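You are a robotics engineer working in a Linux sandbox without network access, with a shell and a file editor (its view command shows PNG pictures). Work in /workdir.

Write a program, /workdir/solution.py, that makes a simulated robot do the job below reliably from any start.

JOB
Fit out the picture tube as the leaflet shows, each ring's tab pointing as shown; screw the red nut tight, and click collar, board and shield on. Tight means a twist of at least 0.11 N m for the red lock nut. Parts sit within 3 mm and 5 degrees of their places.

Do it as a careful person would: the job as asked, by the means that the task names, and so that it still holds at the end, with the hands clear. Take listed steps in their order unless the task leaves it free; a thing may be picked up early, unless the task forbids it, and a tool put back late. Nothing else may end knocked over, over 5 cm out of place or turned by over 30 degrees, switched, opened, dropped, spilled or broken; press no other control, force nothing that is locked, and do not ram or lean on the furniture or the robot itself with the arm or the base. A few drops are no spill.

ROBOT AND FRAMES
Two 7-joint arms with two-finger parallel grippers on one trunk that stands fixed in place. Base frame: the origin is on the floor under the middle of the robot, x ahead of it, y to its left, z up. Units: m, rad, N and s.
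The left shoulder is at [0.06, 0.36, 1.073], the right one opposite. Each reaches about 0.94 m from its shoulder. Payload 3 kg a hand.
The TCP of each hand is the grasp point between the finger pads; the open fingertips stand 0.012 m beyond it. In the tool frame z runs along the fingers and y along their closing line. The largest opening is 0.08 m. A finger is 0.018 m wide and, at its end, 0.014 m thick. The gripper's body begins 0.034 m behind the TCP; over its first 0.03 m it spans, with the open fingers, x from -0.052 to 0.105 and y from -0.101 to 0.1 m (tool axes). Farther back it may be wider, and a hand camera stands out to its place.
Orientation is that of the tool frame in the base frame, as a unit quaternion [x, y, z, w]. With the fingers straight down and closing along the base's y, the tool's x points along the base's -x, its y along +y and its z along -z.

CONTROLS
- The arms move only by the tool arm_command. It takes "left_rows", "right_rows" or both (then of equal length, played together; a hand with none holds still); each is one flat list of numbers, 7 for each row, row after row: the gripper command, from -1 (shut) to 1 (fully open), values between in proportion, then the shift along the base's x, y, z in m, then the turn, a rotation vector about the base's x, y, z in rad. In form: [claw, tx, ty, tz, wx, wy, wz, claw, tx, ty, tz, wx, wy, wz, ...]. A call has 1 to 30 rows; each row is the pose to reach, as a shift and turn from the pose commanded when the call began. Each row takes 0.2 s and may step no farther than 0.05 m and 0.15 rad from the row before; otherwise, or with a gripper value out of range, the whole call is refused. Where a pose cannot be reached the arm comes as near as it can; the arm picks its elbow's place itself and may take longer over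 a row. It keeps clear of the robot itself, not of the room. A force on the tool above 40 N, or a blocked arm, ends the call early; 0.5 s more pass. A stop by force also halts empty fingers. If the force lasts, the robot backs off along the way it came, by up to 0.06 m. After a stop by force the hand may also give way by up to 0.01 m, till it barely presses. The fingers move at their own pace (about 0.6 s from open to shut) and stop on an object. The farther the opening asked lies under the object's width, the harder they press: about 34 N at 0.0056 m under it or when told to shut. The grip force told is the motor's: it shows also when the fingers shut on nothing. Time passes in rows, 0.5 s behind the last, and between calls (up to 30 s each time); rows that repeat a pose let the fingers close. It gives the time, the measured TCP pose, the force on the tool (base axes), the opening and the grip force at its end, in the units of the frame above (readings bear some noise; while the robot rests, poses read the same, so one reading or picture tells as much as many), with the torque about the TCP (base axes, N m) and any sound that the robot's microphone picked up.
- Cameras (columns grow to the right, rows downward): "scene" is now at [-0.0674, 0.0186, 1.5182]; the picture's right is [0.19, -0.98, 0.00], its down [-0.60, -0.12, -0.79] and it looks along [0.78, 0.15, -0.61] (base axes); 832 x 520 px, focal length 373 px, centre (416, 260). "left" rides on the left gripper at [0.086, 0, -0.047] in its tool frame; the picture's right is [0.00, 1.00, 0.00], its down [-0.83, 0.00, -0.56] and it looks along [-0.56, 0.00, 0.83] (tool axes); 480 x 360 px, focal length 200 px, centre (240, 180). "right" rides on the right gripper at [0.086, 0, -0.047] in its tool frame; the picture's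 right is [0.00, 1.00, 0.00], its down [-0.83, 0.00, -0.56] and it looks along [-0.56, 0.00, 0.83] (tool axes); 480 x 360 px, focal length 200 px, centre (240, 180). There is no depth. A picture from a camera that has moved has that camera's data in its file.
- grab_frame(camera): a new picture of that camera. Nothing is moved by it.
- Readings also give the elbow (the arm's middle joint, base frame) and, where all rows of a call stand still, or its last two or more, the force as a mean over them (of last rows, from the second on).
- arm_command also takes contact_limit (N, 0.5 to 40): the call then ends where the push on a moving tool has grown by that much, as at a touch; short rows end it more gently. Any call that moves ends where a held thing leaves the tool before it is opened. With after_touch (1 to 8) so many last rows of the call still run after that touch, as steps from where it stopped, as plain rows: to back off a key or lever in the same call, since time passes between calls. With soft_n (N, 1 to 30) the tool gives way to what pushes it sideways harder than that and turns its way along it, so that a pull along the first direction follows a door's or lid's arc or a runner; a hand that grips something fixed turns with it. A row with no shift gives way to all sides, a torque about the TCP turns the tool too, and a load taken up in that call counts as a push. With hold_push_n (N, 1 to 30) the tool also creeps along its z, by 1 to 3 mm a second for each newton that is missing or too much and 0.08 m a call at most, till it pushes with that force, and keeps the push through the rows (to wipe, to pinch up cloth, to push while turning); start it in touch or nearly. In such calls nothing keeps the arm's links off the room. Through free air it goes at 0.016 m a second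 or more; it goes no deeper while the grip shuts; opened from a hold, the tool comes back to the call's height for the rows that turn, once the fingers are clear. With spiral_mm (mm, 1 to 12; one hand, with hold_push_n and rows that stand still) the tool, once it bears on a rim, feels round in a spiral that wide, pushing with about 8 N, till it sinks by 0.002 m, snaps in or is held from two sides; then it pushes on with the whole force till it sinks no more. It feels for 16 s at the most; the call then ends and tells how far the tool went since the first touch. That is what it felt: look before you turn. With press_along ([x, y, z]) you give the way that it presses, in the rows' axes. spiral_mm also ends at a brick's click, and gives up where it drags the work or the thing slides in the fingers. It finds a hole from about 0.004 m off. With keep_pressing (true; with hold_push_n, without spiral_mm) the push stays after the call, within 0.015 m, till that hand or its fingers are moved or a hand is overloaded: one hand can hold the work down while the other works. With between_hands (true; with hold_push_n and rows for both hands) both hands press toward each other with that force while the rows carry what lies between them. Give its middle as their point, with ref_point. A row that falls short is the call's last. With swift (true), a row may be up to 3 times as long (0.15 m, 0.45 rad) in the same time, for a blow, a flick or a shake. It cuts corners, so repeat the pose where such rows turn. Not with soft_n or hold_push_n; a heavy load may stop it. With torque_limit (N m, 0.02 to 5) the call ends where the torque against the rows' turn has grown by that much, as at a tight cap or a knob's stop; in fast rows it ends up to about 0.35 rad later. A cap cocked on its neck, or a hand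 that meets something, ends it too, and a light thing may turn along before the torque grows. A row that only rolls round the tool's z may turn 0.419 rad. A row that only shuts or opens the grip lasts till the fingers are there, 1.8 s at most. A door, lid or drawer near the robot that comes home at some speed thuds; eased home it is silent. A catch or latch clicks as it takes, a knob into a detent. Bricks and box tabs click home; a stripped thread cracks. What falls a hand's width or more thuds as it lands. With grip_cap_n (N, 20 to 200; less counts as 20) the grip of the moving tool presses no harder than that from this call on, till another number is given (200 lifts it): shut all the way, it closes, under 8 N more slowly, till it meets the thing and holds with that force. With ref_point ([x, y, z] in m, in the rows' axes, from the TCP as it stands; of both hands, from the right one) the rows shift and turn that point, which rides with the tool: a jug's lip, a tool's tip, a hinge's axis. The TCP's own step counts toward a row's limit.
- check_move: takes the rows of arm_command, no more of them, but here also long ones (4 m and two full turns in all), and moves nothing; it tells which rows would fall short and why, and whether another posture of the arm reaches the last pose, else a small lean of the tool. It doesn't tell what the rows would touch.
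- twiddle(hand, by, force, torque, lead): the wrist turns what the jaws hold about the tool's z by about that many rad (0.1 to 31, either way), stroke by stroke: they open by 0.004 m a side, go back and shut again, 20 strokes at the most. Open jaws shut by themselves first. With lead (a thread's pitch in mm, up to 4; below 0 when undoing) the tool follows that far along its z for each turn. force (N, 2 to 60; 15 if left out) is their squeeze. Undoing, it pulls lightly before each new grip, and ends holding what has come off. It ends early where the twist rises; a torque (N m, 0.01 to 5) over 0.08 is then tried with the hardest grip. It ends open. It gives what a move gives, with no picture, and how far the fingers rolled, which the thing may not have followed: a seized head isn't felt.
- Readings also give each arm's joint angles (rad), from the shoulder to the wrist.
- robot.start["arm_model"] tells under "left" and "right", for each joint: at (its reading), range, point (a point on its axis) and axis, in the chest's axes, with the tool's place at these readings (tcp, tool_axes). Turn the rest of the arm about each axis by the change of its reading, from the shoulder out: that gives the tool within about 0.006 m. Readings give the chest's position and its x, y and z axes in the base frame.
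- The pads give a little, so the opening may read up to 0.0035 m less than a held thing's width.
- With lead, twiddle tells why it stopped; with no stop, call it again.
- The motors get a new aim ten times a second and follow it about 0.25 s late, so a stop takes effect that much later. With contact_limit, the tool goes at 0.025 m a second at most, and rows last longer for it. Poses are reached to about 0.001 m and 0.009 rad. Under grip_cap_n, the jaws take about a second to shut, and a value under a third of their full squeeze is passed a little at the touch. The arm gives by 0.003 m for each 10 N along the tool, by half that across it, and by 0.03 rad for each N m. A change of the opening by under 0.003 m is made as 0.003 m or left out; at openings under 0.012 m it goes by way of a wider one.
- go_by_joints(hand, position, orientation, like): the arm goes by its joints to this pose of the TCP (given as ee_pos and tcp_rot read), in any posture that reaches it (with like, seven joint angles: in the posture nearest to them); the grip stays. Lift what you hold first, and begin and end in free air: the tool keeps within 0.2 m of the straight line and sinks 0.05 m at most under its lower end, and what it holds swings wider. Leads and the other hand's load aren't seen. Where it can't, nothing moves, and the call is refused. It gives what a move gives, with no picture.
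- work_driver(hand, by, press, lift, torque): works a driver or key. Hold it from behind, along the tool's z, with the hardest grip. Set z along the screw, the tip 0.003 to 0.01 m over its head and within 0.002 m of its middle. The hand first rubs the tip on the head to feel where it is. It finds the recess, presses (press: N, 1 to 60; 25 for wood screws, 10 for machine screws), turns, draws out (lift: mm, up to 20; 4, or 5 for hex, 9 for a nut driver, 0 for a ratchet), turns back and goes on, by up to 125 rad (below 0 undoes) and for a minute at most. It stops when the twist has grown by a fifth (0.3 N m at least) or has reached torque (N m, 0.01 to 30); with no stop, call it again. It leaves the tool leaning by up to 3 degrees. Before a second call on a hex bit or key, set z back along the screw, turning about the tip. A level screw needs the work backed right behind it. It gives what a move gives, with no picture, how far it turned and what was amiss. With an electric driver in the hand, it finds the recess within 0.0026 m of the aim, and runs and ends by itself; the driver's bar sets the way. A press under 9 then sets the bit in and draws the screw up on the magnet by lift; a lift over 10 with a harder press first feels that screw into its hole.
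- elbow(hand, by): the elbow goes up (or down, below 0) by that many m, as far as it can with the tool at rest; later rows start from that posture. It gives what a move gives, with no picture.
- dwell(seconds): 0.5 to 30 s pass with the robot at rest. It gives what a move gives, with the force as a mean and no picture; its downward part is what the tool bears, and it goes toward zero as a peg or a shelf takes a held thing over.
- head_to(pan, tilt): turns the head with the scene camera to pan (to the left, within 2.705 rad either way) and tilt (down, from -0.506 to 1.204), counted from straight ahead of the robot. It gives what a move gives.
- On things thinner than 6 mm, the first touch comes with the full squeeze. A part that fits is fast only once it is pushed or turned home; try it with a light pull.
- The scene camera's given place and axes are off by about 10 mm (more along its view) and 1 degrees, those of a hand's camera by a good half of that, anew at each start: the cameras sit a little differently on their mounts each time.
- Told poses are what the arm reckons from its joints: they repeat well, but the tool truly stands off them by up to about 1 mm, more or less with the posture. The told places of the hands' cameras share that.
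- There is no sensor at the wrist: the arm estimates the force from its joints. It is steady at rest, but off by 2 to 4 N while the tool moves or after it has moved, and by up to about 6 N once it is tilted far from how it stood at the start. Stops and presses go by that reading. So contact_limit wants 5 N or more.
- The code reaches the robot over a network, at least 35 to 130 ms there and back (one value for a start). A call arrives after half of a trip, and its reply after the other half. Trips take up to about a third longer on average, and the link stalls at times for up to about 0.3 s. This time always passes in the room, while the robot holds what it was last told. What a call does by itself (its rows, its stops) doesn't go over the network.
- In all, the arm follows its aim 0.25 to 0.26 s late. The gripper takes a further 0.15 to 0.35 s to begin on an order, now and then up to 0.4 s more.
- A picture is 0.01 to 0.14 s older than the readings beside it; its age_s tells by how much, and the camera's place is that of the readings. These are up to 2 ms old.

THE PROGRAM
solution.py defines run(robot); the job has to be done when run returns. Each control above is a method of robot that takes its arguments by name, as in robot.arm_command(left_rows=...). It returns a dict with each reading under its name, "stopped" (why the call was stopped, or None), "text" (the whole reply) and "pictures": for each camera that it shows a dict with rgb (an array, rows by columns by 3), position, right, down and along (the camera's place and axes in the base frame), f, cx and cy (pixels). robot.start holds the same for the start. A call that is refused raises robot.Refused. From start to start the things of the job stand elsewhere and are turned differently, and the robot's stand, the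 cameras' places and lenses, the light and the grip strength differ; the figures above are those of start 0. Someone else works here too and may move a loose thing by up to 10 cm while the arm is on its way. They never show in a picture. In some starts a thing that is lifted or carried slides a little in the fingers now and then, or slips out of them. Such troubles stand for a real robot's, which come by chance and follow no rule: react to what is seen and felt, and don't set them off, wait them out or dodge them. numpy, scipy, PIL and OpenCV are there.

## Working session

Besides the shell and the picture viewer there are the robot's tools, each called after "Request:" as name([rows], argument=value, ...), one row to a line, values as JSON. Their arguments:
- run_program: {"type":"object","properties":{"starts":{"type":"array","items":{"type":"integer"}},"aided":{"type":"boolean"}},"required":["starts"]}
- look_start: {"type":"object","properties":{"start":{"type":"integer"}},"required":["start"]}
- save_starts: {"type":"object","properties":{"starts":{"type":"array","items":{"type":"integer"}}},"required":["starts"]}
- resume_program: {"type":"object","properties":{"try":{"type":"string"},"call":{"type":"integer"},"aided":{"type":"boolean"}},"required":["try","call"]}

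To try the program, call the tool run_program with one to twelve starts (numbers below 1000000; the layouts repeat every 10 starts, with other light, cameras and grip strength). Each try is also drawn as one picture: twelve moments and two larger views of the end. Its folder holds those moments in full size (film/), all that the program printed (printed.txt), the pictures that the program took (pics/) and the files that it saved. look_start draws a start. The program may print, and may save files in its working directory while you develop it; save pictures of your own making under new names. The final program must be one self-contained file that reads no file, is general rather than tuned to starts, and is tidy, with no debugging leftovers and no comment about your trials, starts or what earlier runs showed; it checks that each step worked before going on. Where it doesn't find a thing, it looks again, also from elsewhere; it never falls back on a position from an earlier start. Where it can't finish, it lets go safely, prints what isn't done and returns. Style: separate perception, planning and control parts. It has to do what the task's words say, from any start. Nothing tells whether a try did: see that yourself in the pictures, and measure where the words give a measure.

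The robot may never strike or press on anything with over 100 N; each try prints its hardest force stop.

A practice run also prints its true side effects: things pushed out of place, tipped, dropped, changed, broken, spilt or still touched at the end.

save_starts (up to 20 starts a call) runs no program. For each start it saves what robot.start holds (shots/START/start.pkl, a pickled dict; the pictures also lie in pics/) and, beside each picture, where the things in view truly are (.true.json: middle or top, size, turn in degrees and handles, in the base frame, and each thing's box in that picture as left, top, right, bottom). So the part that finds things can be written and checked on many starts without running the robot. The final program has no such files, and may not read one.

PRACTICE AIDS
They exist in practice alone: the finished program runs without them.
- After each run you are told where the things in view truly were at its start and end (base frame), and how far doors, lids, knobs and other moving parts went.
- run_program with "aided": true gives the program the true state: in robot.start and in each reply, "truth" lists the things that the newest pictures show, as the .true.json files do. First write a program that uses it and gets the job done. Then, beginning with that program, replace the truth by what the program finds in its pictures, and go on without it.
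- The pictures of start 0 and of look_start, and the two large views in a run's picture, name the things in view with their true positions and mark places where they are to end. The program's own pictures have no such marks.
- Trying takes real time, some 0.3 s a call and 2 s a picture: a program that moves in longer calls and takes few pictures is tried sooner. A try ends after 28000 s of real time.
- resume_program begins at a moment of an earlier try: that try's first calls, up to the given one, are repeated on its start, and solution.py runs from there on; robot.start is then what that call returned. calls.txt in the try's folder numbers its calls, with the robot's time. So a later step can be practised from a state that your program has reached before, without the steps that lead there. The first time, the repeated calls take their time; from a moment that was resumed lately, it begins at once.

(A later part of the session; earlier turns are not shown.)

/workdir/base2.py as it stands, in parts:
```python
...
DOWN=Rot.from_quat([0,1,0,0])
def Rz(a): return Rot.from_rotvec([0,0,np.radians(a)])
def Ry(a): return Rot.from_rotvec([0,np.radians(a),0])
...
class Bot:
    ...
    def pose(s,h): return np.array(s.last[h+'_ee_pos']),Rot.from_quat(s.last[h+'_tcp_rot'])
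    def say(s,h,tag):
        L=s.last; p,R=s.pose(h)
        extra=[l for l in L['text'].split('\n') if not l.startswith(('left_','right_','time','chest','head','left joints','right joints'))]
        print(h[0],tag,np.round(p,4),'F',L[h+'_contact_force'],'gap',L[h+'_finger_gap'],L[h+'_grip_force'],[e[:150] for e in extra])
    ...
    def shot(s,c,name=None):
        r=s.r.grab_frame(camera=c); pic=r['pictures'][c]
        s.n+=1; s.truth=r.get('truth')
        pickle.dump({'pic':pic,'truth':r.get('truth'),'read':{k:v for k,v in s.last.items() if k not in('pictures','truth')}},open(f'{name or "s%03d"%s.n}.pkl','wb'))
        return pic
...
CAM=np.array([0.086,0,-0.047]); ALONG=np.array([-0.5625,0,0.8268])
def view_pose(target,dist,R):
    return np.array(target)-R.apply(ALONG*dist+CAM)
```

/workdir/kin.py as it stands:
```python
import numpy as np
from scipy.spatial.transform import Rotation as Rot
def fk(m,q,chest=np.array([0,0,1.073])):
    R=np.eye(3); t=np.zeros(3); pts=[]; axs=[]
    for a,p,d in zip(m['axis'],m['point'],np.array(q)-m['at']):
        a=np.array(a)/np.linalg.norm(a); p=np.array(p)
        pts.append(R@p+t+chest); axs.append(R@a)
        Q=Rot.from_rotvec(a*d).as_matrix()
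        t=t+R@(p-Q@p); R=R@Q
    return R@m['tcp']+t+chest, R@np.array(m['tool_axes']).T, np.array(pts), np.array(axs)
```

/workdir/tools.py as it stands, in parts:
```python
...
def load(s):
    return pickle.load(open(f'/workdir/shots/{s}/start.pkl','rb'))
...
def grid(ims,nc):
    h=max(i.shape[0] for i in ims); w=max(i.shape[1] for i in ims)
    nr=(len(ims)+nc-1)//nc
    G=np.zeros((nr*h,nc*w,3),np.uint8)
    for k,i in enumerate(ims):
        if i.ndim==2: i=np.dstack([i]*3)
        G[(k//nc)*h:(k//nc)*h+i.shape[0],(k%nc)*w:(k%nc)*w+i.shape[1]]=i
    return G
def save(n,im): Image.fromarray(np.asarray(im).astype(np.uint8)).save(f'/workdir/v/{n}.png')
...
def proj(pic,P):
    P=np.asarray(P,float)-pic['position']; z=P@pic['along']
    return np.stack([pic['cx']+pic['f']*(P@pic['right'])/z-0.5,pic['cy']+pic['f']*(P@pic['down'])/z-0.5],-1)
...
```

View /workdir/v/a.png

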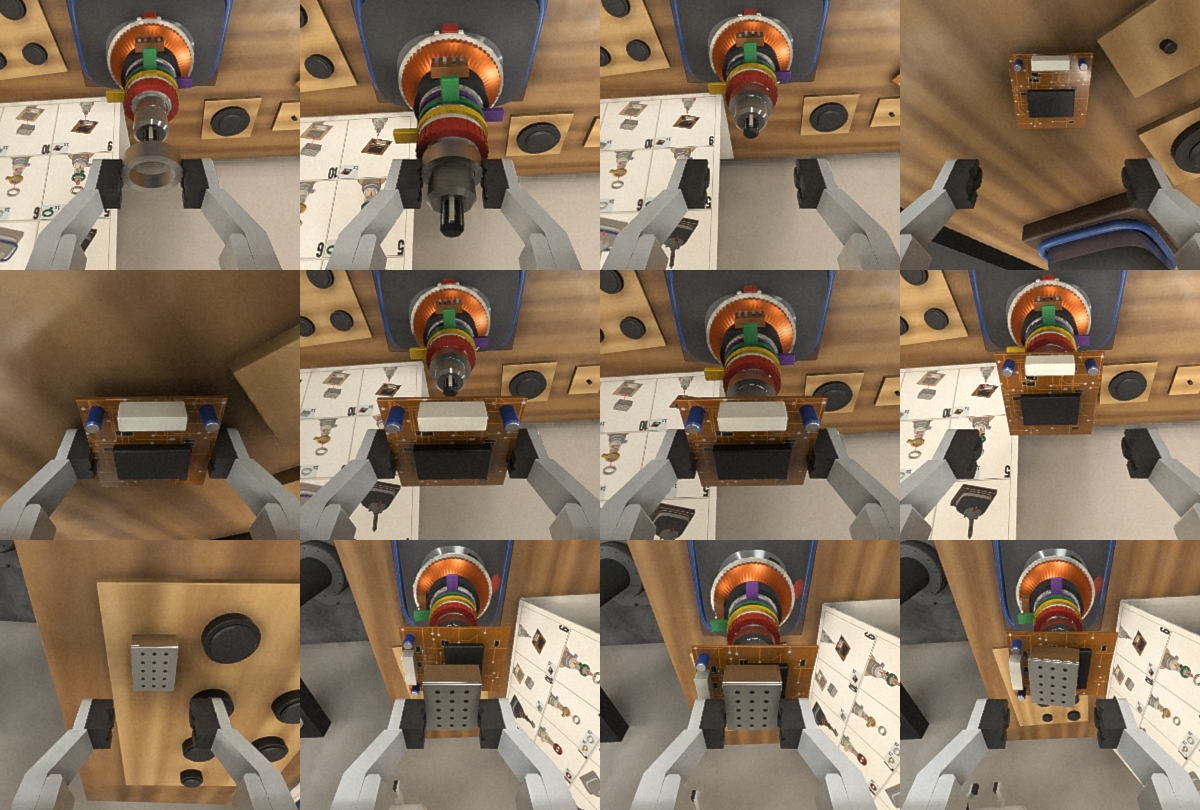

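```bash
cd /workdir
cat > t.py <<'EOF'
from tools import *
from kin import fk
ims=[]
for s in (0,3,5,7):
    st=load(s); pic=st['pictures']['scene']; im=pic['rgb'].copy()
    for h in ('left','right'):
        p,R,pts,ax=fk(st['arm_model'][h],st[h+'_joint angles'])
        if s==0: print(h,p,st[h+'_ee_pos'],'\n',pts.round(3),'\n',ax.round(3))
        def line(a,b,c):
            q=proj(pic,[a,b]); 
            if np.abs(q).max()<5000: cv2.line(im,tuple(map(int,q[0])),tuple(map(int,q[1])),c,1)
        line(pts[4],pts[4]-ax[4]*-0.25,(255,0,0)); line(pts[4],pts[4]+ax[5]*0.13,(0,255,0)); line(pts[4],pts[4]-ax[5]*0.13,(0,0,255)); line(pts[6],p,(255,255,0)); line(pts[4],pts[3],(255,0,255))
    ims.append(im[:330])
save('a',grid(ims,2))
EOF
python3 t.py
```

```text
left [0.5046999  0.22350135 1.24007362] [0.5051, 0.2238, 1.2406] 
 [[ 0.06   0.36   1.073]
 [ 0.06   0.36   1.073]
 [-0.032  0.371  1.375]
 [ 0.044  0.349  1.399]
 [ 0.42   0.246  1.447]
 [ 0.42   0.246  1.447]
 [ 0.505  0.223  1.34 ]] 
 [[ 0.     0.    -1.   ]
 [ 0.115  0.993  0.   ]
 [ 0.291 -0.034 -0.956]
 [ 0.259  0.965  0.045]
 [-0.963  0.255  0.088]
 [ 0.256  0.967  0.   ]
 [ 0.002 -0.001  1.   ]]
right [ 0.58447288 -0.34217493  1.15388204] [0.5842, -0.3419, 1.154] 
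 [[ 0.06  -0.36   1.073]
 [ 0.06  -0.36   1.073]
 [ 0.024 -0.361  1.387]
 [ 0.106 -0.359  1.396]
 [ 0.497 -0.345  1.361]
 [ 0.497 -0.345  1.361]
 [ 0.584 -0.342  1.254]] 
 [[ 0.     0.     1.   ]
 [-0.037  0.999  0.   ]
 [-0.115 -0.004  0.993]
 [-0.034  0.999  0.   ]
 [ 0.954  0.033 -0.298]
 [-0.034  0.999  0.   ]
 [-0.     0.    -1.   ]]
```

View /workdir/v/a.png

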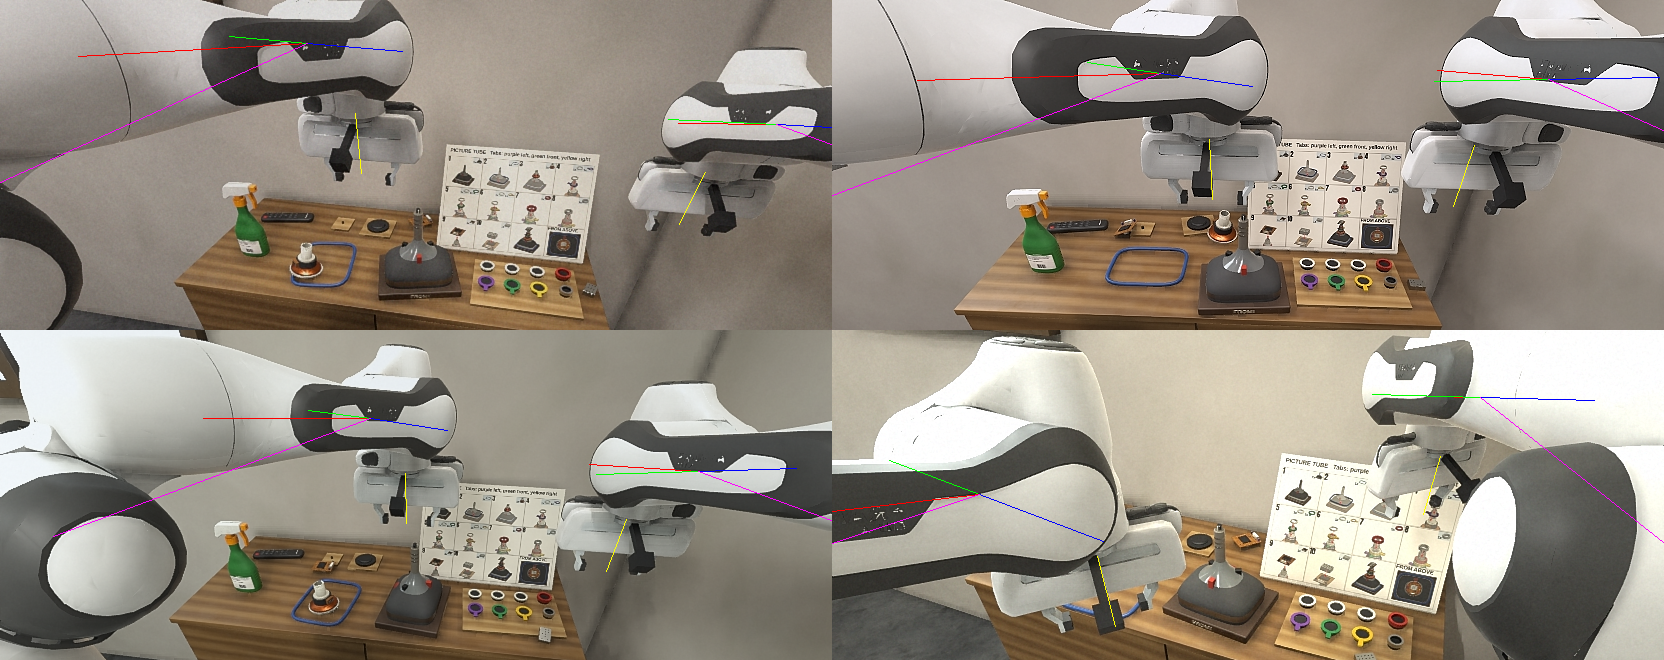

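```bash
cd /workdir
cat > exp.py <<'EOF'
def both(b,goals):
    n=1
    for h,(p,R) in goals.items():
        p0,R0=b.aim[h]; n=max(n,int(np.ceil(max(np.linalg.norm(p-p0)/0.048,(R*R0.inv()).magnitude()/0.145))))
    kw={}
    for h,(p,R) in goals.items():
        p0,R0=b.aim[h]; d=p-p0; w=(R*R0.inv()).as_rotvec()
        kw[h+'_rows']=[float(x) for k in range(1,n+1) for x in [b.gap[h]/0.04-1,*(d*k/n),*(w*k/n)]]
    b.last=b.r.arm_command(**kw)
    for h,(p,R) in goals.items():
        b.aim[h]=(p,R); q=b.pose(h)
        if np.linalg.norm(q[0]-p)>0.003 or b.last['stopped']: b.say(h,'short'); b.aim[h]=q
def run(robot):
    b=Bot(robot); H=('left','right'); S={'left':np.array([0.06,0.36]),'right':np.array([0.06,-0.36])}
    pickle.dump({k:v for k,v in robot.start.items()},open('start.pkl','wb'))
    p0={h:b.aim[h][0].copy() for h in H}
    k=0
    for yaw,pitch,dx in ((35,25,0.0),(-35,0,0.03)):
        both(b,{h:(p0[h]+[dx,0,0],Rz(yaw*(1 if h=='left' else -1))*Ry(pitch)*DOWN) for h in H})
        for h in H: b.shot(h,f'a{k}{h[0]}')
        k+=1
    T={t['name']:t for t in robot.start['truth']}
    lf=T['leaflet']; a=np.radians(lf['yaw']+90); ex=np.array([np.cos(a),np.sin(a)]); ey=np.array([-ex[1],ex[0]])
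    tube=np.array(T['picture tube']['centre'][:2]); o=np.array(lf['centre'][:2])
    o=o+ey*((tube-o)@ey)
    st={'left':[(-0.22,0.36,45,25),(-0.1,0.3,-10,0),(-0.2,0.12,-40,30),(-0.1,0.1,10,10)],'right':[(-0.22,-0.45,-40,25),(-0.15,-0.35,10,0),(-0.22,-0.25,40,30),(-0.2,-0.25,-10,10)]}
    if abs(lf['yaw']+90)>20: st={'left':[(-0.3,0.45,45,25),(-0.2,0.45,-10,0),(-0.3,0.36,-40,30),(-0.25,0.4,10,10)],'right':[(-0.22,-0.35,-40,25),(-0.15,-0.2,10,0),(-0.22,-0.05,40,30),(-0.12,0.05,-10,10)]}
    for k in range(4):
        g={}
        for h in H:
            u,v,yaw,pitch=st[h][k]; tgt=np.r_[o+ex*u+ey*v,0.86]
            az=np.degrees(np.arctan2(*(tgt[:2]-S[h])[::-1])); R=Rz(az+yaw)*Ry(pitch)*DOWN
            al=R.apply(ALONG); cz=1.17-R.apply(-CAM)[2]
            p=view_pose(tgt,(cz-0.86)/-al[2],R)
            d=p[:2]-S[h]; m=np.linalg.norm(d); lim=0.70-0.003*pitch
            if m>lim: p[:2]=S[h]+d*lim/m
            g[h]=(p,R)
        both(b,g)
        for h in H: b.shot(h,f'b{k}{h[0]}')
    print(b.last['time'])
EOF
cat base2.py exp.py > solution.py
```

```text
(no output)
```

Request:
run_program(starts=[10,11,12,13,14,15,16,17,18,19], aided=true)

```text
start 10: the program crashed; ended at 4 s after 6 calls; force stops 0; side effects: none; picture: runs/013_start10/film.png
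truly, at the start (base frame, m): picture tube middle [0.695, 0.164, 0.968], turned -76.0 degrees; blue degaussing coil middle [0.703, 0.435, 0.865], turned 9.0 degrees; deflection yoke middle [0.669, 0.47, 0.903], turned -132.0 degrees; purple magnet ring middle [0.685, -0.018, 0.878], turned -90.0 degrees; white spacer middle [0.76, -0.018, 0.878], turned -90.0 degrees; green magnet ring middle [0.684, -0.085, 0.878], turned -90.0 degrees; white spacer middle [0.76, -0.085, 0.878], turned -90.0 degrees; yellow magnet ring middle [0.684, -0.151, 0.878], turned -90.0 degrees; white spacer middle [0.759, -0.152, 0.878], turned -90.0 degrees; red lock nut middle [0.759, -0.219, 0.88], turned 0.0 degrees; steel neck collar middle [0.691, -0.218, 0.88], turned 0.0 degrees; brown neck board middle [0.962, 0.206, 0.871], turned 37.0 degrees; tin shield middle [0.72, -0.285, 0.867], turned 156.0 degrees; small spray bottle trigger middle [0.72, 0.619, 1.04], turned to -0.0 degrees (shut 0.0, open 20.0); ring board middle [0.705, -0.118, 0.869], turned -90.0 degrees; yoke rest middle [0.91, 0.335, 0.87], turned -90.0 degrees
truly, at the end (base frame, m): picture tube middle [0.695, 0.164, 0.968], turned -76.0 degrees; blue degaussing coil middle [0.703, 0.435, 0.865], turned 9.0 degrees; deflection yoke middle [0.669, 0.47, 0.903], turned -132.0 degrees; purple magnet ring middle [0.685, -0.018, 0.878], turned -90.0 degrees; white spacer middle [0.76, -0.018, 0.878], turned -90.0 degrees; green magnet ring middle [0.684, -0.085, 0.878], turned -90.0 degrees; white spacer middle [0.76, -0.085, 0.878], turned -90.0 degrees; yellow magnet ring middle [0.684, -0.151, 0.878], turned -90.0 degrees; white spacer middle [0.759, -0.152, 0.878], turned -90.0 degrees; red lock nut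 middle [0.759, -0.219, 0.88], turned 0.0 degrees; steel neck collar middle [0.691, -0.218, 0.88], turned 0.0 degrees; brown neck board middle [0.962, 0.206, 0.871], turned 37.0 degrees; tin shield middle [0.72, -0.285, 0.867], turned 156.0 degrees; small spray bottle trigger middle [0.72, 0.619, 1.04], turned to -0.0 degrees (shut 0.0, open 20.0); ring board middle [0.705, -0.118, 0.869], turned -90.0 degrees; yoke rest middle [0.91, 0.335, 0.87], turned -90.0 degrees
truly, parts that move: small spray bottle trigger turns from 0 (shut) to 20 (open) degrees: -0 at the start, -0 to -0 on the way, -0 at the end
Traceback (most recent call last):
  File "solution.py", line 69, in run
    lf=T['leaflet']; a=np.radians(lf['yaw']+90); ex=np.array([np.cos(a),np.sin(a)]); ey=np.array([-ex[1],ex[0]])
       ~^^^^^^^^^^^
KeyError: 'leaflet'

start 11: the program crashed; ended at 5 s after 6 calls; force stops 0; side effects: none; picture: runs/013_start11/film.png
truly, at the start (base frame, m): picture tube middle [0.728, 0.195, 0.968], turned -94.0 degrees; blue degaussing coil middle [0.674, 0.44, 0.865], turned 84.0 degrees; deflection yoke middle [0.704, 0.483, 0.898], turned -58.0 degrees; purple magnet ring middle [0.672, 0.016, 0.878], turned -86.0 degrees; white spacer middle [0.747, 0.021, 0.878], turned -86.0 degrees; green magnet ring middle [0.677, -0.051, 0.878], turned -86.0 degrees; white spacer middle [0.752, -0.045, 0.878], turned -86.0 degrees; yellow magnet ring middle [0.681, -0.117, 0.878], turned -86.0 degrees; white spacer middle [0.756, -0.112, 0.878], turned -86.0 degrees; red lock nut middle [0.761, -0.179, 0.88], turned 4.0 degrees; steel neck collar middle [0.693, -0.183, 0.88], turned 4.0 degrees; brown neck board middle [0.827, 0.472, 0.871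], turned 143.0 degrees; tin shield middle [0.588, -0.262, 0.867], turned -68.0 degrees; ring board middle [0.699, -0.082, 0.869], turned -86.0 degrees; small spray bottle trigger middle [0.72, 0.619, 1.04], turned to -0.0 degrees (shut 0.0, open 20.0)
truly, at the end (base frame, m): picture tube middle [0.728, 0.195, 0.968], turned -94.0 degrees; blue degaussing coil middle [0.674, 0.44, 0.865], turned 84.0 degrees; deflection yoke middle [0.704, 0.483, 0.898], turned -58.0 degrees; purple magnet ring middle [0.672, 0.016, 0.878], turned -86.0 degrees; white spacer middle [0.747, 0.021, 0.878], turned -86.0 degrees; green magnet ring middle [0.677, -0.051, 0.878], turned -86.0 degrees; white spacer middle [0.752, -0.045, 0.878], turned -86.0 degrees; yellow magnet ring middle [0.681, -0.117, 0.878], turned -86.0 degrees; white spacer middle [0.756, -0.112, 0.878], turned -86.0 degrees; red lock nut middle [0.761, -0.179, 0.88], turned 4.0 degrees; steel neck collar middle [0.693, -0.183, 0.88], turned 4.0 degrees; brown neck board middle [0.827, 0.472, 0.871], turned 143.0 degrees; tin shield middle [0.588, -0.262, 0.867], turned -68.0 degrees; ring board middle [0.699, -0.082, 0.869], turned -86.0 degrees; small spray bottle trigger middle [0.72, 0.619, 1.04], turned to -0.0 degrees (shut 0.0, open 20.0); yoke rest middle [0.91, 0.335, 0.87], turned -90.0 degrees
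truly, parts that move: small spray bottle trigger turns from 0 (shut) to 20 (open) degrees: -0 at the start, -0 to -0 on the way, -0 at the end
Traceback (most recent call last):
  File "solution.py", line 69, in run
    lf=T['leaflet']; a=np.radians(lf['yaw']+90); ex=np.array([np.cos(a),np.sin(a)]); ey=np.array([-ex[1],ex[0]])
       ~^^^^^^^^^^^
KeyError: 'leaflet'

start 12: the program crashed; ended at 5 s after 6 calls; force stops 0; side effects: none; picture: runs/013_start12/film.png
truly, at the start (base frame, m): picture tube middle [0.729, 0.155, 0.968], turned -86.0 degrees; blue degaussing coil middle [0.71, 0.397, 0.865], turned -22.0 degrees; deflection yoke middle [0.636, 0.464, 0.905], turned -71.0 degrees; purple magnet ring middle [0.707, -0.04, 0.878], turned -100.0 degrees; white spacer middle [0.782, -0.052, 0.878], turned -100.0 degrees; green magnet ring middle [0.696, -0.105, 0.878], turned -100.0 degrees; white spacer middle [0.77, -0.118, 0.878], turned -100.0 degrees; yellow magnet ring middle [0.685, -0.171, 0.878], turned -100.0 degrees; white spacer middle [0.759, -0.184, 0.878], turned -100.0 degrees; red lock nut middle [0.748, -0.25, 0.88], turned -10.0 degrees; steel neck collar middle [0.681, -0.238, 0.88], turned -10.0 degrees; brown neck board middle [0.893, 0.208, 0.871], turned -165.0 degrees; tin shield middle [0.595, 0.114, 0.867], turned 161.0 degrees; ring board middle [0.711, -0.142, 0.869], turned -100.0 degrees
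truly, at the end (base frame, m): picture tube middle [0.729, 0.155, 0.968], turned -86.0 degrees; blue degaussing coil middle [0.71, 0.397, 0.865], turned -22.0 degrees; deflection yoke middle [0.636, 0.464, 0.905], turned -71.0 degrees; purple magnet ring middle [0.707, -0.04, 0.878], turned -100.0 degrees; white spacer middle [0.782, -0.052, 0.878], turned -100.0 degrees; green magnet ring middle [0.696, -0.105, 0.878], turned -100.0 degrees; white spacer middle [0.77, -0.118, 0.878], turned -100.0 degrees; yellow magnet ring middle [0.685, -0.171, 0.878], turned -100.0 degrees; white spacer middle [0.759, -0.184, 0.878], turned -100.0 degrees; red lock nut middle [0.748, -0.25, 0.88], turned -10.0 degrees; steel neck collar middle [0.681, -0.238, 0.88], turned -10.0 degrees; brown neck board middle [0.893, 0.208, 0.871], turned -165.0 degrees; tin shield middle [0.595, 0.114, 0.867], turned 161.0 degrees; ring board middle [0.711, -0.142, 0.869], turned -100.0 degrees
Traceback (most recent call last):
  File "solution.py", line 69, in run
    lf=T['leaflet']; a=np.radians(lf['yaw']+90); ex=np.array([np.cos(a),np.sin(a)]); ey=np.array([-ex[1],ex[0]])
       ~^^^^^^^^^^^
KeyError: 'leaflet'

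start 13: the program crashed; ended at 5 s after 6 calls; force stops 0; side effects: none; picture: runs/013_start13/film.png
truly, at the start (base frame, m): picture tube middle [0.705, 0.044, 0.968], turned -85.0 degrees; blue degaussing coil middle [0.786, 0.298, 0.865], turned 91.0 degrees; deflection yoke middle [0.94, 0.112, 0.902], turned 136.0 degrees; purple magnet ring middle [0.725, -0.12, 0.878], turned -90.0 degrees; white spacer middle [0.8, -0.12, 0.878], turned -90.0 degrees; green magnet ring middle [0.725, -0.187, 0.878], turned -90.0 degrees; white spacer middle [0.8, -0.187, 0.878], turned -90.0 degrees; yellow magnet ring middle [0.725, -0.253, 0.878], turned -90.0 degrees; white spacer middle [0.8, -0.253, 0.878], turned -90.0 degrees; red lock nut middle [0.8, -0.32, 0.88], turned 0.0 degrees; steel neck collar middle [0.732, -0.32, 0.88], turned 0.0 degrees; brown neck board middle [0.946, 0.4, 0.875], turned 87.0 degrees; tin shield middle [0.739, -0.389, 0.867], turned 86.0 degrees; small spray bottle trigger middle [0.77, 0.519, 1.04], turned to -0.0 degrees (shut 0.0, open 20.0)
truly, at the end (base frame, m): picture tube middle [0.705, 0.044, 0.968], turned -85.0 degrees; blue degaussing coil middle [0.786, 0.298, 0.865], turned 91.0 degrees; deflection yoke middle [0.94, 0.112, 0.902], turned 136.0 degrees; purple magnet ring middle [0.725, -0.12, 0.878], turned -90.0 degrees; white spacer middle [0.8, -0.12, 0.878], turned -90.0 degrees; green magnet ring middle [0.725, -0.187, 0.878], turned -90.0 degrees; white spacer middle [0.8, -0.187, 0.878], turned -90.0 degrees; yellow magnet ring middle [0.725, -0.253, 0.878], turned -90.0 degrees; white spacer middle [0.8, -0.253, 0.878], turned -90.0 degrees; red lock nut middle [0.8,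 -0.32, 0.88], turned 0.0 degrees; steel neck collar middle [0.732, -0.32, 0.88], turned 0.0 degrees; brown neck board middle [0.946, 0.4, 0.875], turned 87.0 degrees; tin shield middle [0.739, -0.389, 0.867], turned 86.0 degrees; small spray bottle trigger middle [0.77, 0.519, 1.04], turned to -0.0 degrees (shut 0.0, open 20.0); ring board middle [0.745, -0.22, 0.869], turned -90.0 degrees
truly, parts that move: small spray bottle trigger turns from 0 (shut) to 20 (open) degrees: -0 at the start, -0 to -0 on the way, -0 at the end
Traceback (most recent call last):
  File "solution.py", line 69, in run
    lf=T['leaflet']; a=np.radians(lf['yaw']+90); ex=np.array([np.cos(a),np.sin(a)]); ey=np.array([-ex[1],ex[0]])
       ~^^^^^^^^^^^
KeyError: 'leaflet'

start 14: the program crashed; ended at 4 s after 6 calls; force stops 0; side effects: none; picture: runs/013_start14/film.png
truly, at the start (base frame, m): picture tube middle [0.671, 0.167, 0.968], turned 105.0 degrees; blue degaussing coil middle [0.698, 0.436, 0.865], turned 12.0 degrees; deflection yoke middle [0.634, 0.42, 0.903], turned 89.0 degrees; purple magnet ring middle [0.685, -0.033, 0.878], turned -85.0 degrees; white spacer middle [0.76, -0.026, 0.878], turned -85.0 degrees; green magnet ring middle [0.691, -0.099, 0.878], turned -85.0 degrees; white spacer middle [0.766, -0.092, 0.878], turned -85.0 degrees; yellow magnet ring middle [0.697, -0.165, 0.878], turned -85.0 degrees; white spacer middle [0.772, -0.158, 0.878], turned -85.0 degrees; red lock nut middle [0.778, -0.225, 0.88], turned 5.0 degrees; steel neck collar middle [0.711, -0.231, 0.88], turned 5.0 degrees; brown neck board middle [0.931, 0.191, 0.871], turned 169.0 degrees; tin shield middle [0.621, -0.053, 0.875], turned 171.0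 degrees; ring board middle [0.714, -0.13, 0.869], turned -85.0 degrees; small spray bottle trigger middle [0.72, 0.619, 1.04], turned to -0.0 degrees (shut 0.0, open 20.0)
truly, at the end (base frame, m): picture tube middle [0.671, 0.167, 0.968], turned 105.0 degrees; blue degaussing coil middle [0.698, 0.436, 0.865], turned 12.0 degrees; deflection yoke middle [0.634, 0.42, 0.903], turned 89.0 degrees; purple magnet ring middle [0.685, -0.033, 0.878], turned -85.0 degrees; white spacer middle [0.76, -0.026, 0.878], turned -85.0 degrees; green magnet ring middle [0.691, -0.099, 0.878], turned -85.0 degrees; white spacer middle [0.766, -0.092, 0.878], turned -85.0 degrees; yellow magnet ring middle [0.697, -0.165, 0.878], turned -85.0 degrees; white spacer middle [0.772, -0.158, 0.878], turned -85.0 degrees; red lock nut middle [0.778, -0.225, 0.88], turned 5.0 degrees; steel neck collar middle [0.711, -0.231, 0.88], turned 5.0 degrees; brown neck board middle [0.931, 0.191, 0.871], turned 169.0 degrees; tin shield middle [0.621, -0.053, 0.875], turned 171.0 degrees; ring board middle [0.714, -0.13, 0.869], turned -85.0 degrees; small spray bottle trigger middle [0.72, 0.619, 1.04], turned to -0.0 degrees (shut 0.0, open 20.0); leaflet middle [0.936, -0.075, 0.993], turned -90.0 degrees
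truly, parts that move: small spray bottle trigger turns from 0 (shut) to 20 (open) degrees: -0 at the start, -0 to -0 on the way, -0 at the end
Traceback (most recent call last):
  File "solution.py", line 69, in run
    lf=T['leaflet']; a=np.radians(lf['yaw']+90); ex=np.array([np.cos(a),np.sin(a)]); ey=np.array([-ex[1],ex[0]])
       ~^^^^^^^^^^^
KeyError: 'leaflet'

start 15: the program crashed; ended at 5 s after 6 calls; force stops 0; side effects: none; picture: runs/013_start15/film.png
truly, at the start (base frame, m): picture tube middle [0.694, 0.132, 0.968], turned -6.0 degrees; blue degaussing coil middle [0.688, 0.391, 0.865], turned 174.0 degrees; deflection yoke middle [0.67, 0.398, 0.898], turned -23.0 degrees; purple magnet ring middle [0.692, -0.038, 0.878], turned -88.0 degrees; white spacer middle [0.767, -0.036, 0.878], turned -88.0 degrees; green magnet ring middle [0.694, -0.105, 0.878], turned -88.0 degrees; white spacer middle [0.769, -0.103, 0.878], turned -88.0 degrees; yellow magnet ring middle [0.696, -0.172, 0.878], turned -88.0 degrees; white spacer middle [0.771, -0.169, 0.878], turned -88.0 degrees; red lock nut middle [0.774, -0.236, 0.88], turned 2.0 degrees; steel neck collar middle [0.706, -0.238, 0.88], turned 2.0 degrees; brown neck board middle [0.853, 0.464, 0.871], turned 1.0 degrees; tin shield middle [0.621, -0.217, 0.874], turned 171.0 degrees; ring board middle [0.715, -0.138, 0.869], turned -88.0 degrees
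truly, at the end (base frame, m): picture tube middle [0.694, 0.132, 0.968], turned -6.0 degrees; blue degaussing coil middle [0.688, 0.391, 0.865], turned 174.0 degrees; deflection yoke middle [0.67, 0.398, 0.898], turned -23.0 degrees; purple magnet ring middle [0.692, -0.038, 0.878], turned -88.0 degrees; white spacer middle [0.767, -0.036, 0.878], turned -88.0 degrees; green magnet ring middle [0.694, -0.105, 0.878], turned -88.0 degrees; white spacer middle [0.769, -0.103, 0.878], turned -88.0 degrees; yellow magnet ring middle [0.696, -0.172, 0.878], turned -88.0 degrees; white spacer middle [0.771, -0.169, 0.878], turned -88.0 degrees; red lock nut middle [0.774, -0.236, 0.88], turned 2.0 degrees; steel neck collar middle [0.706, -0.238, 0.88], turned 2.0 degrees; brown neck board middle [0.853, 0.464, 0.871], turned 1.0 degrees; tin shield middle [0.621, -0.217, 0.874], turned 171.0 degrees; ring board middle [0.715, -0.138, 0.869], turned -88.0 degrees; leaflet middle [0.939, -0.063, 0.993], turned -91.0 degrees
Traceback (most recent call last):
  File "solution.py", line 69, in run
    lf=T['leaflet']; a=np.radians(lf['yaw']+90); ex=np.array([np.cos(a),np.sin(a)]); ey=np.array([-ex[1],ex[0]])
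       ~^^^^^^^^^^^
KeyError: 'leaflet'

start 16: the program crashed; ended at 5 s after 6 calls; force stops 0; side effects: none; picture: runs/013_start16/film.png
truly, at the start (base frame, m): picture tube middle [0.652, 0.15, 0.968], turned -85.0 degrees; blue degaussing coil middle [0.667, 0.397, 0.865], turned -177.0 degrees; deflection yoke middle [0.65, 0.467, 0.905], turned -4.0 degrees; purple magnet ring middle [0.648, -0.038, 0.878], turned -88.0 degrees; white spacer middle [0.723, -0.035, 0.878], turned -88.0 degrees; green magnet ring middle [0.65, -0.104, 0.878], turned -88.0 degrees; white spacer middle [0.725, -0.102, 0.878], turned -88.0 degrees; yellow magnet ring middle [0.652, -0.171, 0.878], turned -88.0 degrees; white spacer middle [0.728, -0.168, 0.878], turned -88.0 degrees; red lock nut middle [0.73, -0.235, 0.88], turned 2.0 degrees; steel neck collar middle [0.662, -0.237, 0.88], turned 2.0 degrees; brown neck board middle [0.856, 0.479, 0.879], turned -51.0 degrees; tin shield middle [0.568, -0.141, 0.872], turned 14.0 degrees; ring board middle [0.671, -0.137, 0.869], turned -88.0 degrees; yoke rest middle [0.86, 0.335, 0.87], turned -90.0 degrees
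truly, at the end (base frame, m): picture tube middle [0.652, 0.15, 0.968], turned -85.0 degrees; blue degaussing coil middle [0.667, 0.397, 0.865], turned -177.0 degrees; deflection yoke middle [0.65, 0.467, 0.905], turned -4.0 degrees; purple magnet ring middle [0.648, -0.038, 0.878], turned -88.0 degrees; white spacer middle [0.723, -0.035, 0.878], turned -88.0 degrees; green magnet ring middle [0.65, -0.104, 0.878], turned -88.0 degrees; white spacer middle [0.725, -0.102, 0.878], turned -88.0 degrees; yellow magnet ring middle [0.652, -0.171, 0.878], turned -88.0 degrees; white spacer middle [0.728, -0.168, 0.878], turned -88.0 degrees; red lock nut middle [0.73, -0.235, 0.88], turned 2.0 degrees; steel neck collar middle [0.662, -0.237, 0.88], turned 2.0 degrees; brown neck board middle [0.856, 0.479, 0.879], turned -51.0 degrees; tin shield middle [0.568, -0.141, 0.872], turned 14.0 degrees; yoke rest middle [0.86, 0.335, 0.87], turned -90.0 degrees; ring board middle [0.671, -0.137, 0.869], turned -88.0 degrees; leaflet middle [0.89, -0.053, 0.993], turned -89.0 degrees
Traceback (most recent call last):
  File "solution.py", line 69, in run
    lf=T['leaflet']; a=np.radians(lf['yaw']+90); ex=np.array([np.cos(a),np.sin(a)]); ey=np.array([-ex[1],ex[0]])
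       ~^^^^^^^^^^^
KeyError: 'leaflet'

start 17: the program ran to its end; ended at 16 s after 18 calls; force stops 0; side effects: none; picture: runs/013_start17/film.png
truly, at the start (base frame, m): picture tube middle [0.616, -0.299, 0.968], turned -141.0 degrees; blue degaussing coil middle [0.769, -0.063, 0.865], turned 47.0 degrees; deflection yoke middle [0.827, -0.222, 0.898], turned 126.0 degrees; purple magnet ring middle [0.482, -0.426, 0.878], turned -133.0 degrees; white spacer middle [0.537, -0.478, 0.878], turned -133.0 degrees; green magnet ring middle [0.436, -0.475, 0.878], turned -133.0 degrees; white spacer middle [0.491, -0.527, 0.878], turned -133.0 degrees; yellow magnet ring middle [0.39, -0.524, 0.878], turned -133.0 degrees; white spacer middle [0.446, -0.575, 0.878], turned -133.0 degrees; red lock nut middle [0.4, -0.624, 0.88], turned -43.0 degrees; steel neck collar middle [0.35, -0.578, 0.88], turned -43.0 degrees; brown neck board middle [0.836, -0.457, 0.871], turned 2.0 degrees; tin shield middle [0.335, -0.493, 0.875], turned 73.0 degrees; ring board middle [0.428, -0.513, 0.869], turned -133.0 degrees; leaflet middle [0.609, -0.645, 0.993], turned -133.0 degrees
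truly, at the end (base frame, m): picture tube middle [0.616, -0.299, 0.968], turned -141.0 degrees; blue degaussing coil middle [0.769, -0.063, 0.865], turned 47.0 degrees; deflection yoke middle [0.827, -0.222, 0.898], turned 126.0 degrees; purple magnet ring middle [0.482, -0.426, 0.878], turned -133.0 degrees; white spacer middle [0.537, -0.478, 0.878], turned -133.0 degrees; green magnet ring middle [0.436, -0.475, 0.878], turned -133.0 degrees; white spacer middle [0.491, -0.527, 0.878], turned -133.0 degrees; yellow magnet ring middle [0.39, -0.524, 0.878], turned -133.0 degrees; white spacer middle [0.446, -0.575, 0.878], turned -133.0 degrees; red lock nut middle [0.4, -0.624, 0.88], turned -43.0 degrees; steel neck collar middle [0.35, -0.578, 0.88], turned -43.0 degrees; brown neck board middle [0.836, -0.457, 0.871], turned 2.0 degrees; tin shield middle [0.335, -0.493, 0.875], turned 73.0 degrees; small spray bottle trigger middle [0.947, 0.0, 1.04], turned to -0.0 degrees (shut 0.0, open 20.0); small spray bottle middle [0.969, 0.022, 0.972], turned 45.0 degrees; yoke rest middle [0.88, -0.336, 0.87], turned -135.0 degrees
truly, parts that move: small spray bottle trigger turns from 0 (shut) to 20 (open) degrees: -0 at the start, -0 to -0 on the way, -0 at the end
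16.1

start 18: the program ran to its end; ended at 15 s after 18 calls; force stops 0; side effects: none; picture: runs/013_start18/film.png
truly, at the start (base frame, m): picture tube middle [0.672, 0.147, 0.968], turned 84.0 degrees; blue degaussing coil middle [0.731, 0.473, 0.865], turned 175.0 degrees; deflection yoke middle [0.786, 0.357, 0.901], turned -90.0 degrees; purple magnet ring middle [0.68, -0.033, 0.878], turned -91.0 degrees; white spacer middle [0.755, -0.034, 0.878], turned -91.0 degrees; green magnet ring middle [0.679, -0.099, 0.878], turned -91.0 degrees; white spacer middle [0.754, -0.1, 0.878], turned -91.0 degrees; yellow magnet ring middle [0.678, -0.166, 0.878], turned -91.0 degrees; white spacer middle [0.753, -0.167, 0.878], turned -91.0 degrees; red lock nut middle [0.752, -0.234, 0.88], turned -1.0 degrees; steel neck collar middle [0.684, -0.233, 0.88], turned -1.0 degrees; brown neck board middle [0.952, 0.505, 0.871], turned -172.0 degrees; tin shield middle [0.583, -0.018, 0.867], turned 59.0 degrees; ring board middle [0.699, -0.133, 0.869], turned -91.0 degrees; leaflet middle [0.922, -0.04, 0.993], turned -88.0 degrees; small spray bottle trigger middle [0.72, 0.619, 1.04], turned to -0.0 degrees (shut 0.0, open 20.0)
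truly, at the end (base frame, m): picture tube middle [0.672, 0.147, 0.968], turned 84.0 degrees; blue degaussing coil middle [0.731, 0.473, 0.865], turned 175.0 degrees; deflection yoke middle [0.786, 0.357, 0.901], turned -90.0 degrees; purple magnet ring middle [0.68, -0.033, 0.878], turned -91.0 degrees; white spacer middle [0.755, -0.034, 0.878], turned -91.0 degrees; green magnet ring middle [0.679, -0.099, 0.878], turned -91.0 degrees; white spacer middle [0.754, -0.1, 0.878], turned -91.0 degrees; yellow magnet ring middle [0.678, -0.166, 0.878], turned -91.0 degrees; white spacer middle [0.753, -0.167, 0.878], turned -91.0 degrees; red lock nut middle [0.752, -0.234, 0.88], turned -1.0 degrees; steel neck collar middle [0.684, -0.233, 0.88], turned -1.0 degrees; brown neck board middle [0.952, 0.505, 0.871], turned -172.0 degrees; tin shield middle [0.583, -0.018, 0.867], turned 59.0 degrees; ring board middle [0.699, -0.133, 0.869], turned -91.0 degrees; yoke rest middle [0.91, 0.335, 0.87], turned -90.0 degrees; leaflet middle [0.922, -0.04, 0.993], turned -88.0 degrees
truly, parts that move: small spray bottle trigger turns from 0 (shut) to 20 (open) degrees: -0 at the start, -0 to -0 on the way, -0 at the end
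15.0

start 19: the program crashed; ended at 5 s after 6 calls; force stops 0; side effects: none; picture: runs/013_start19/film.png
truly, at the start (base frame, m): picture tube middle [0.723, 0.166, 0.968], turned -92.0 degrees; blue degaussing coil middle [0.669, 0.41, 0.865], turned -88.0 degrees; deflection yoke middle [0.933, 0.203, 0.898], turned 167.0 degrees; purple magnet ring middle [0.667, -0.026, 0.878], turned -90.0 degrees; white spacer middle [0.743, -0.026, 0.878], turned -90.0 degrees; green magnet ring middle [0.667, -0.093, 0.878], turned -90.0 degrees; white spacer middle [0.743, -0.093, 0.878], turned -90.0 degrees; yellow magnet ring middle [0.667, -0.16, 0.878], turned -90.0 degrees; white spacer middle [0.743, -0.16, 0.878], turned -90.0 degrees; red lock nut middle [0.743, -0.226, 0.88], turned 0.0 degrees; steel neck collar middle [0.675, -0.226, 0.88], turned 0.0 degrees; brown neck board middle [0.805, 0.503, 0.871], turned 93.0 degrees; tin shield middle [0.579, 0.053, 0.867], turned -27.0 degrees; ring board middle [0.688, -0.126, 0.869], turned -90.0 degrees
truly, at the end (base frame, m): picture tube middle [0.723, 0.166, 0.968], turned -92.0 degrees; blue degaussing coil middle [0.669, 0.41, 0.865], turned -88.0 degrees; deflection yoke middle [0.933, 0.203, 0.898], turned 167.0 degrees; purple magnet ring middle [0.667, -0.026, 0.878], turned -90.0 degrees; white spacer middle [0.743, -0.026, 0.878], turned -90.0 degrees; green magnet ring middle [0.667, -0.093, 0.878], turned -90.0 degrees; white spacer middle [0.743, -0.093, 0.878], turned -90.0 degrees; yellow magnet ring middle [0.667, -0.16, 0.878], turned -90.0 degrees; white spacer middle [0.743, -0.16, 0.878], turned -90.0 degrees; red lock nut middle [0.743, -0.226, 0.88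], turned 0.0 degrees; steel neck collar middle [0.675, -0.226, 0.88], turned 0.0 degrees; brown neck board middle [0.805, 0.503, 0.871], turned 93.0 degrees; tin shield middle [0.579, 0.053, 0.867], turned -27.0 degrees; ring board middle [0.688, -0.126, 0.869], turned -90.0 degrees; small spray bottle trigger middle [0.72, 0.619, 1.04], turned to -0.0 degrees (shut 0.0, open 20.0)
truly, parts that move: small spray bottle trigger turns from 0 (shut) to 20 (open) degrees: -0 at the start, -0 to -0 on the way, -0 at the end
Traceback (most recent call last):
  File "solution.py", line 69, in run
    lf=T['leaflet']; a=np.radians(lf['yaw']+90); ex=np.array([np.cos(a),np.sin(a)]); ey=np.array([-ex[1],ex[0]])
       ~^^^^^^^^^^^
KeyError: 'leaflet'
```

```bash
cd /workdir; ls runs
```

```text
002_start4
003_start1
004_start1
005_start1
006_start1
007_start1
008_start1
009_start1
010_start1
011_start1
012_start1
013_start10
013_start11
013_start12
013_start13
013_start14
013_start15
013_start16
013_start17
013_start18
013_start19
```

```bash
cd /workdir && python3 - <<'EOF'
s=open('exp.py').read()
s=s.replace("lf=T['leaflet']; a=","lf={'yaw':-90}; a=").replace("o=np.array(lf['centre'][:2])","o=np.array([0.93,0])")
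open('exp.py','w').write(s)
EOF
cat base2.py exp.py > solution.py
```

```text
(no output)
```

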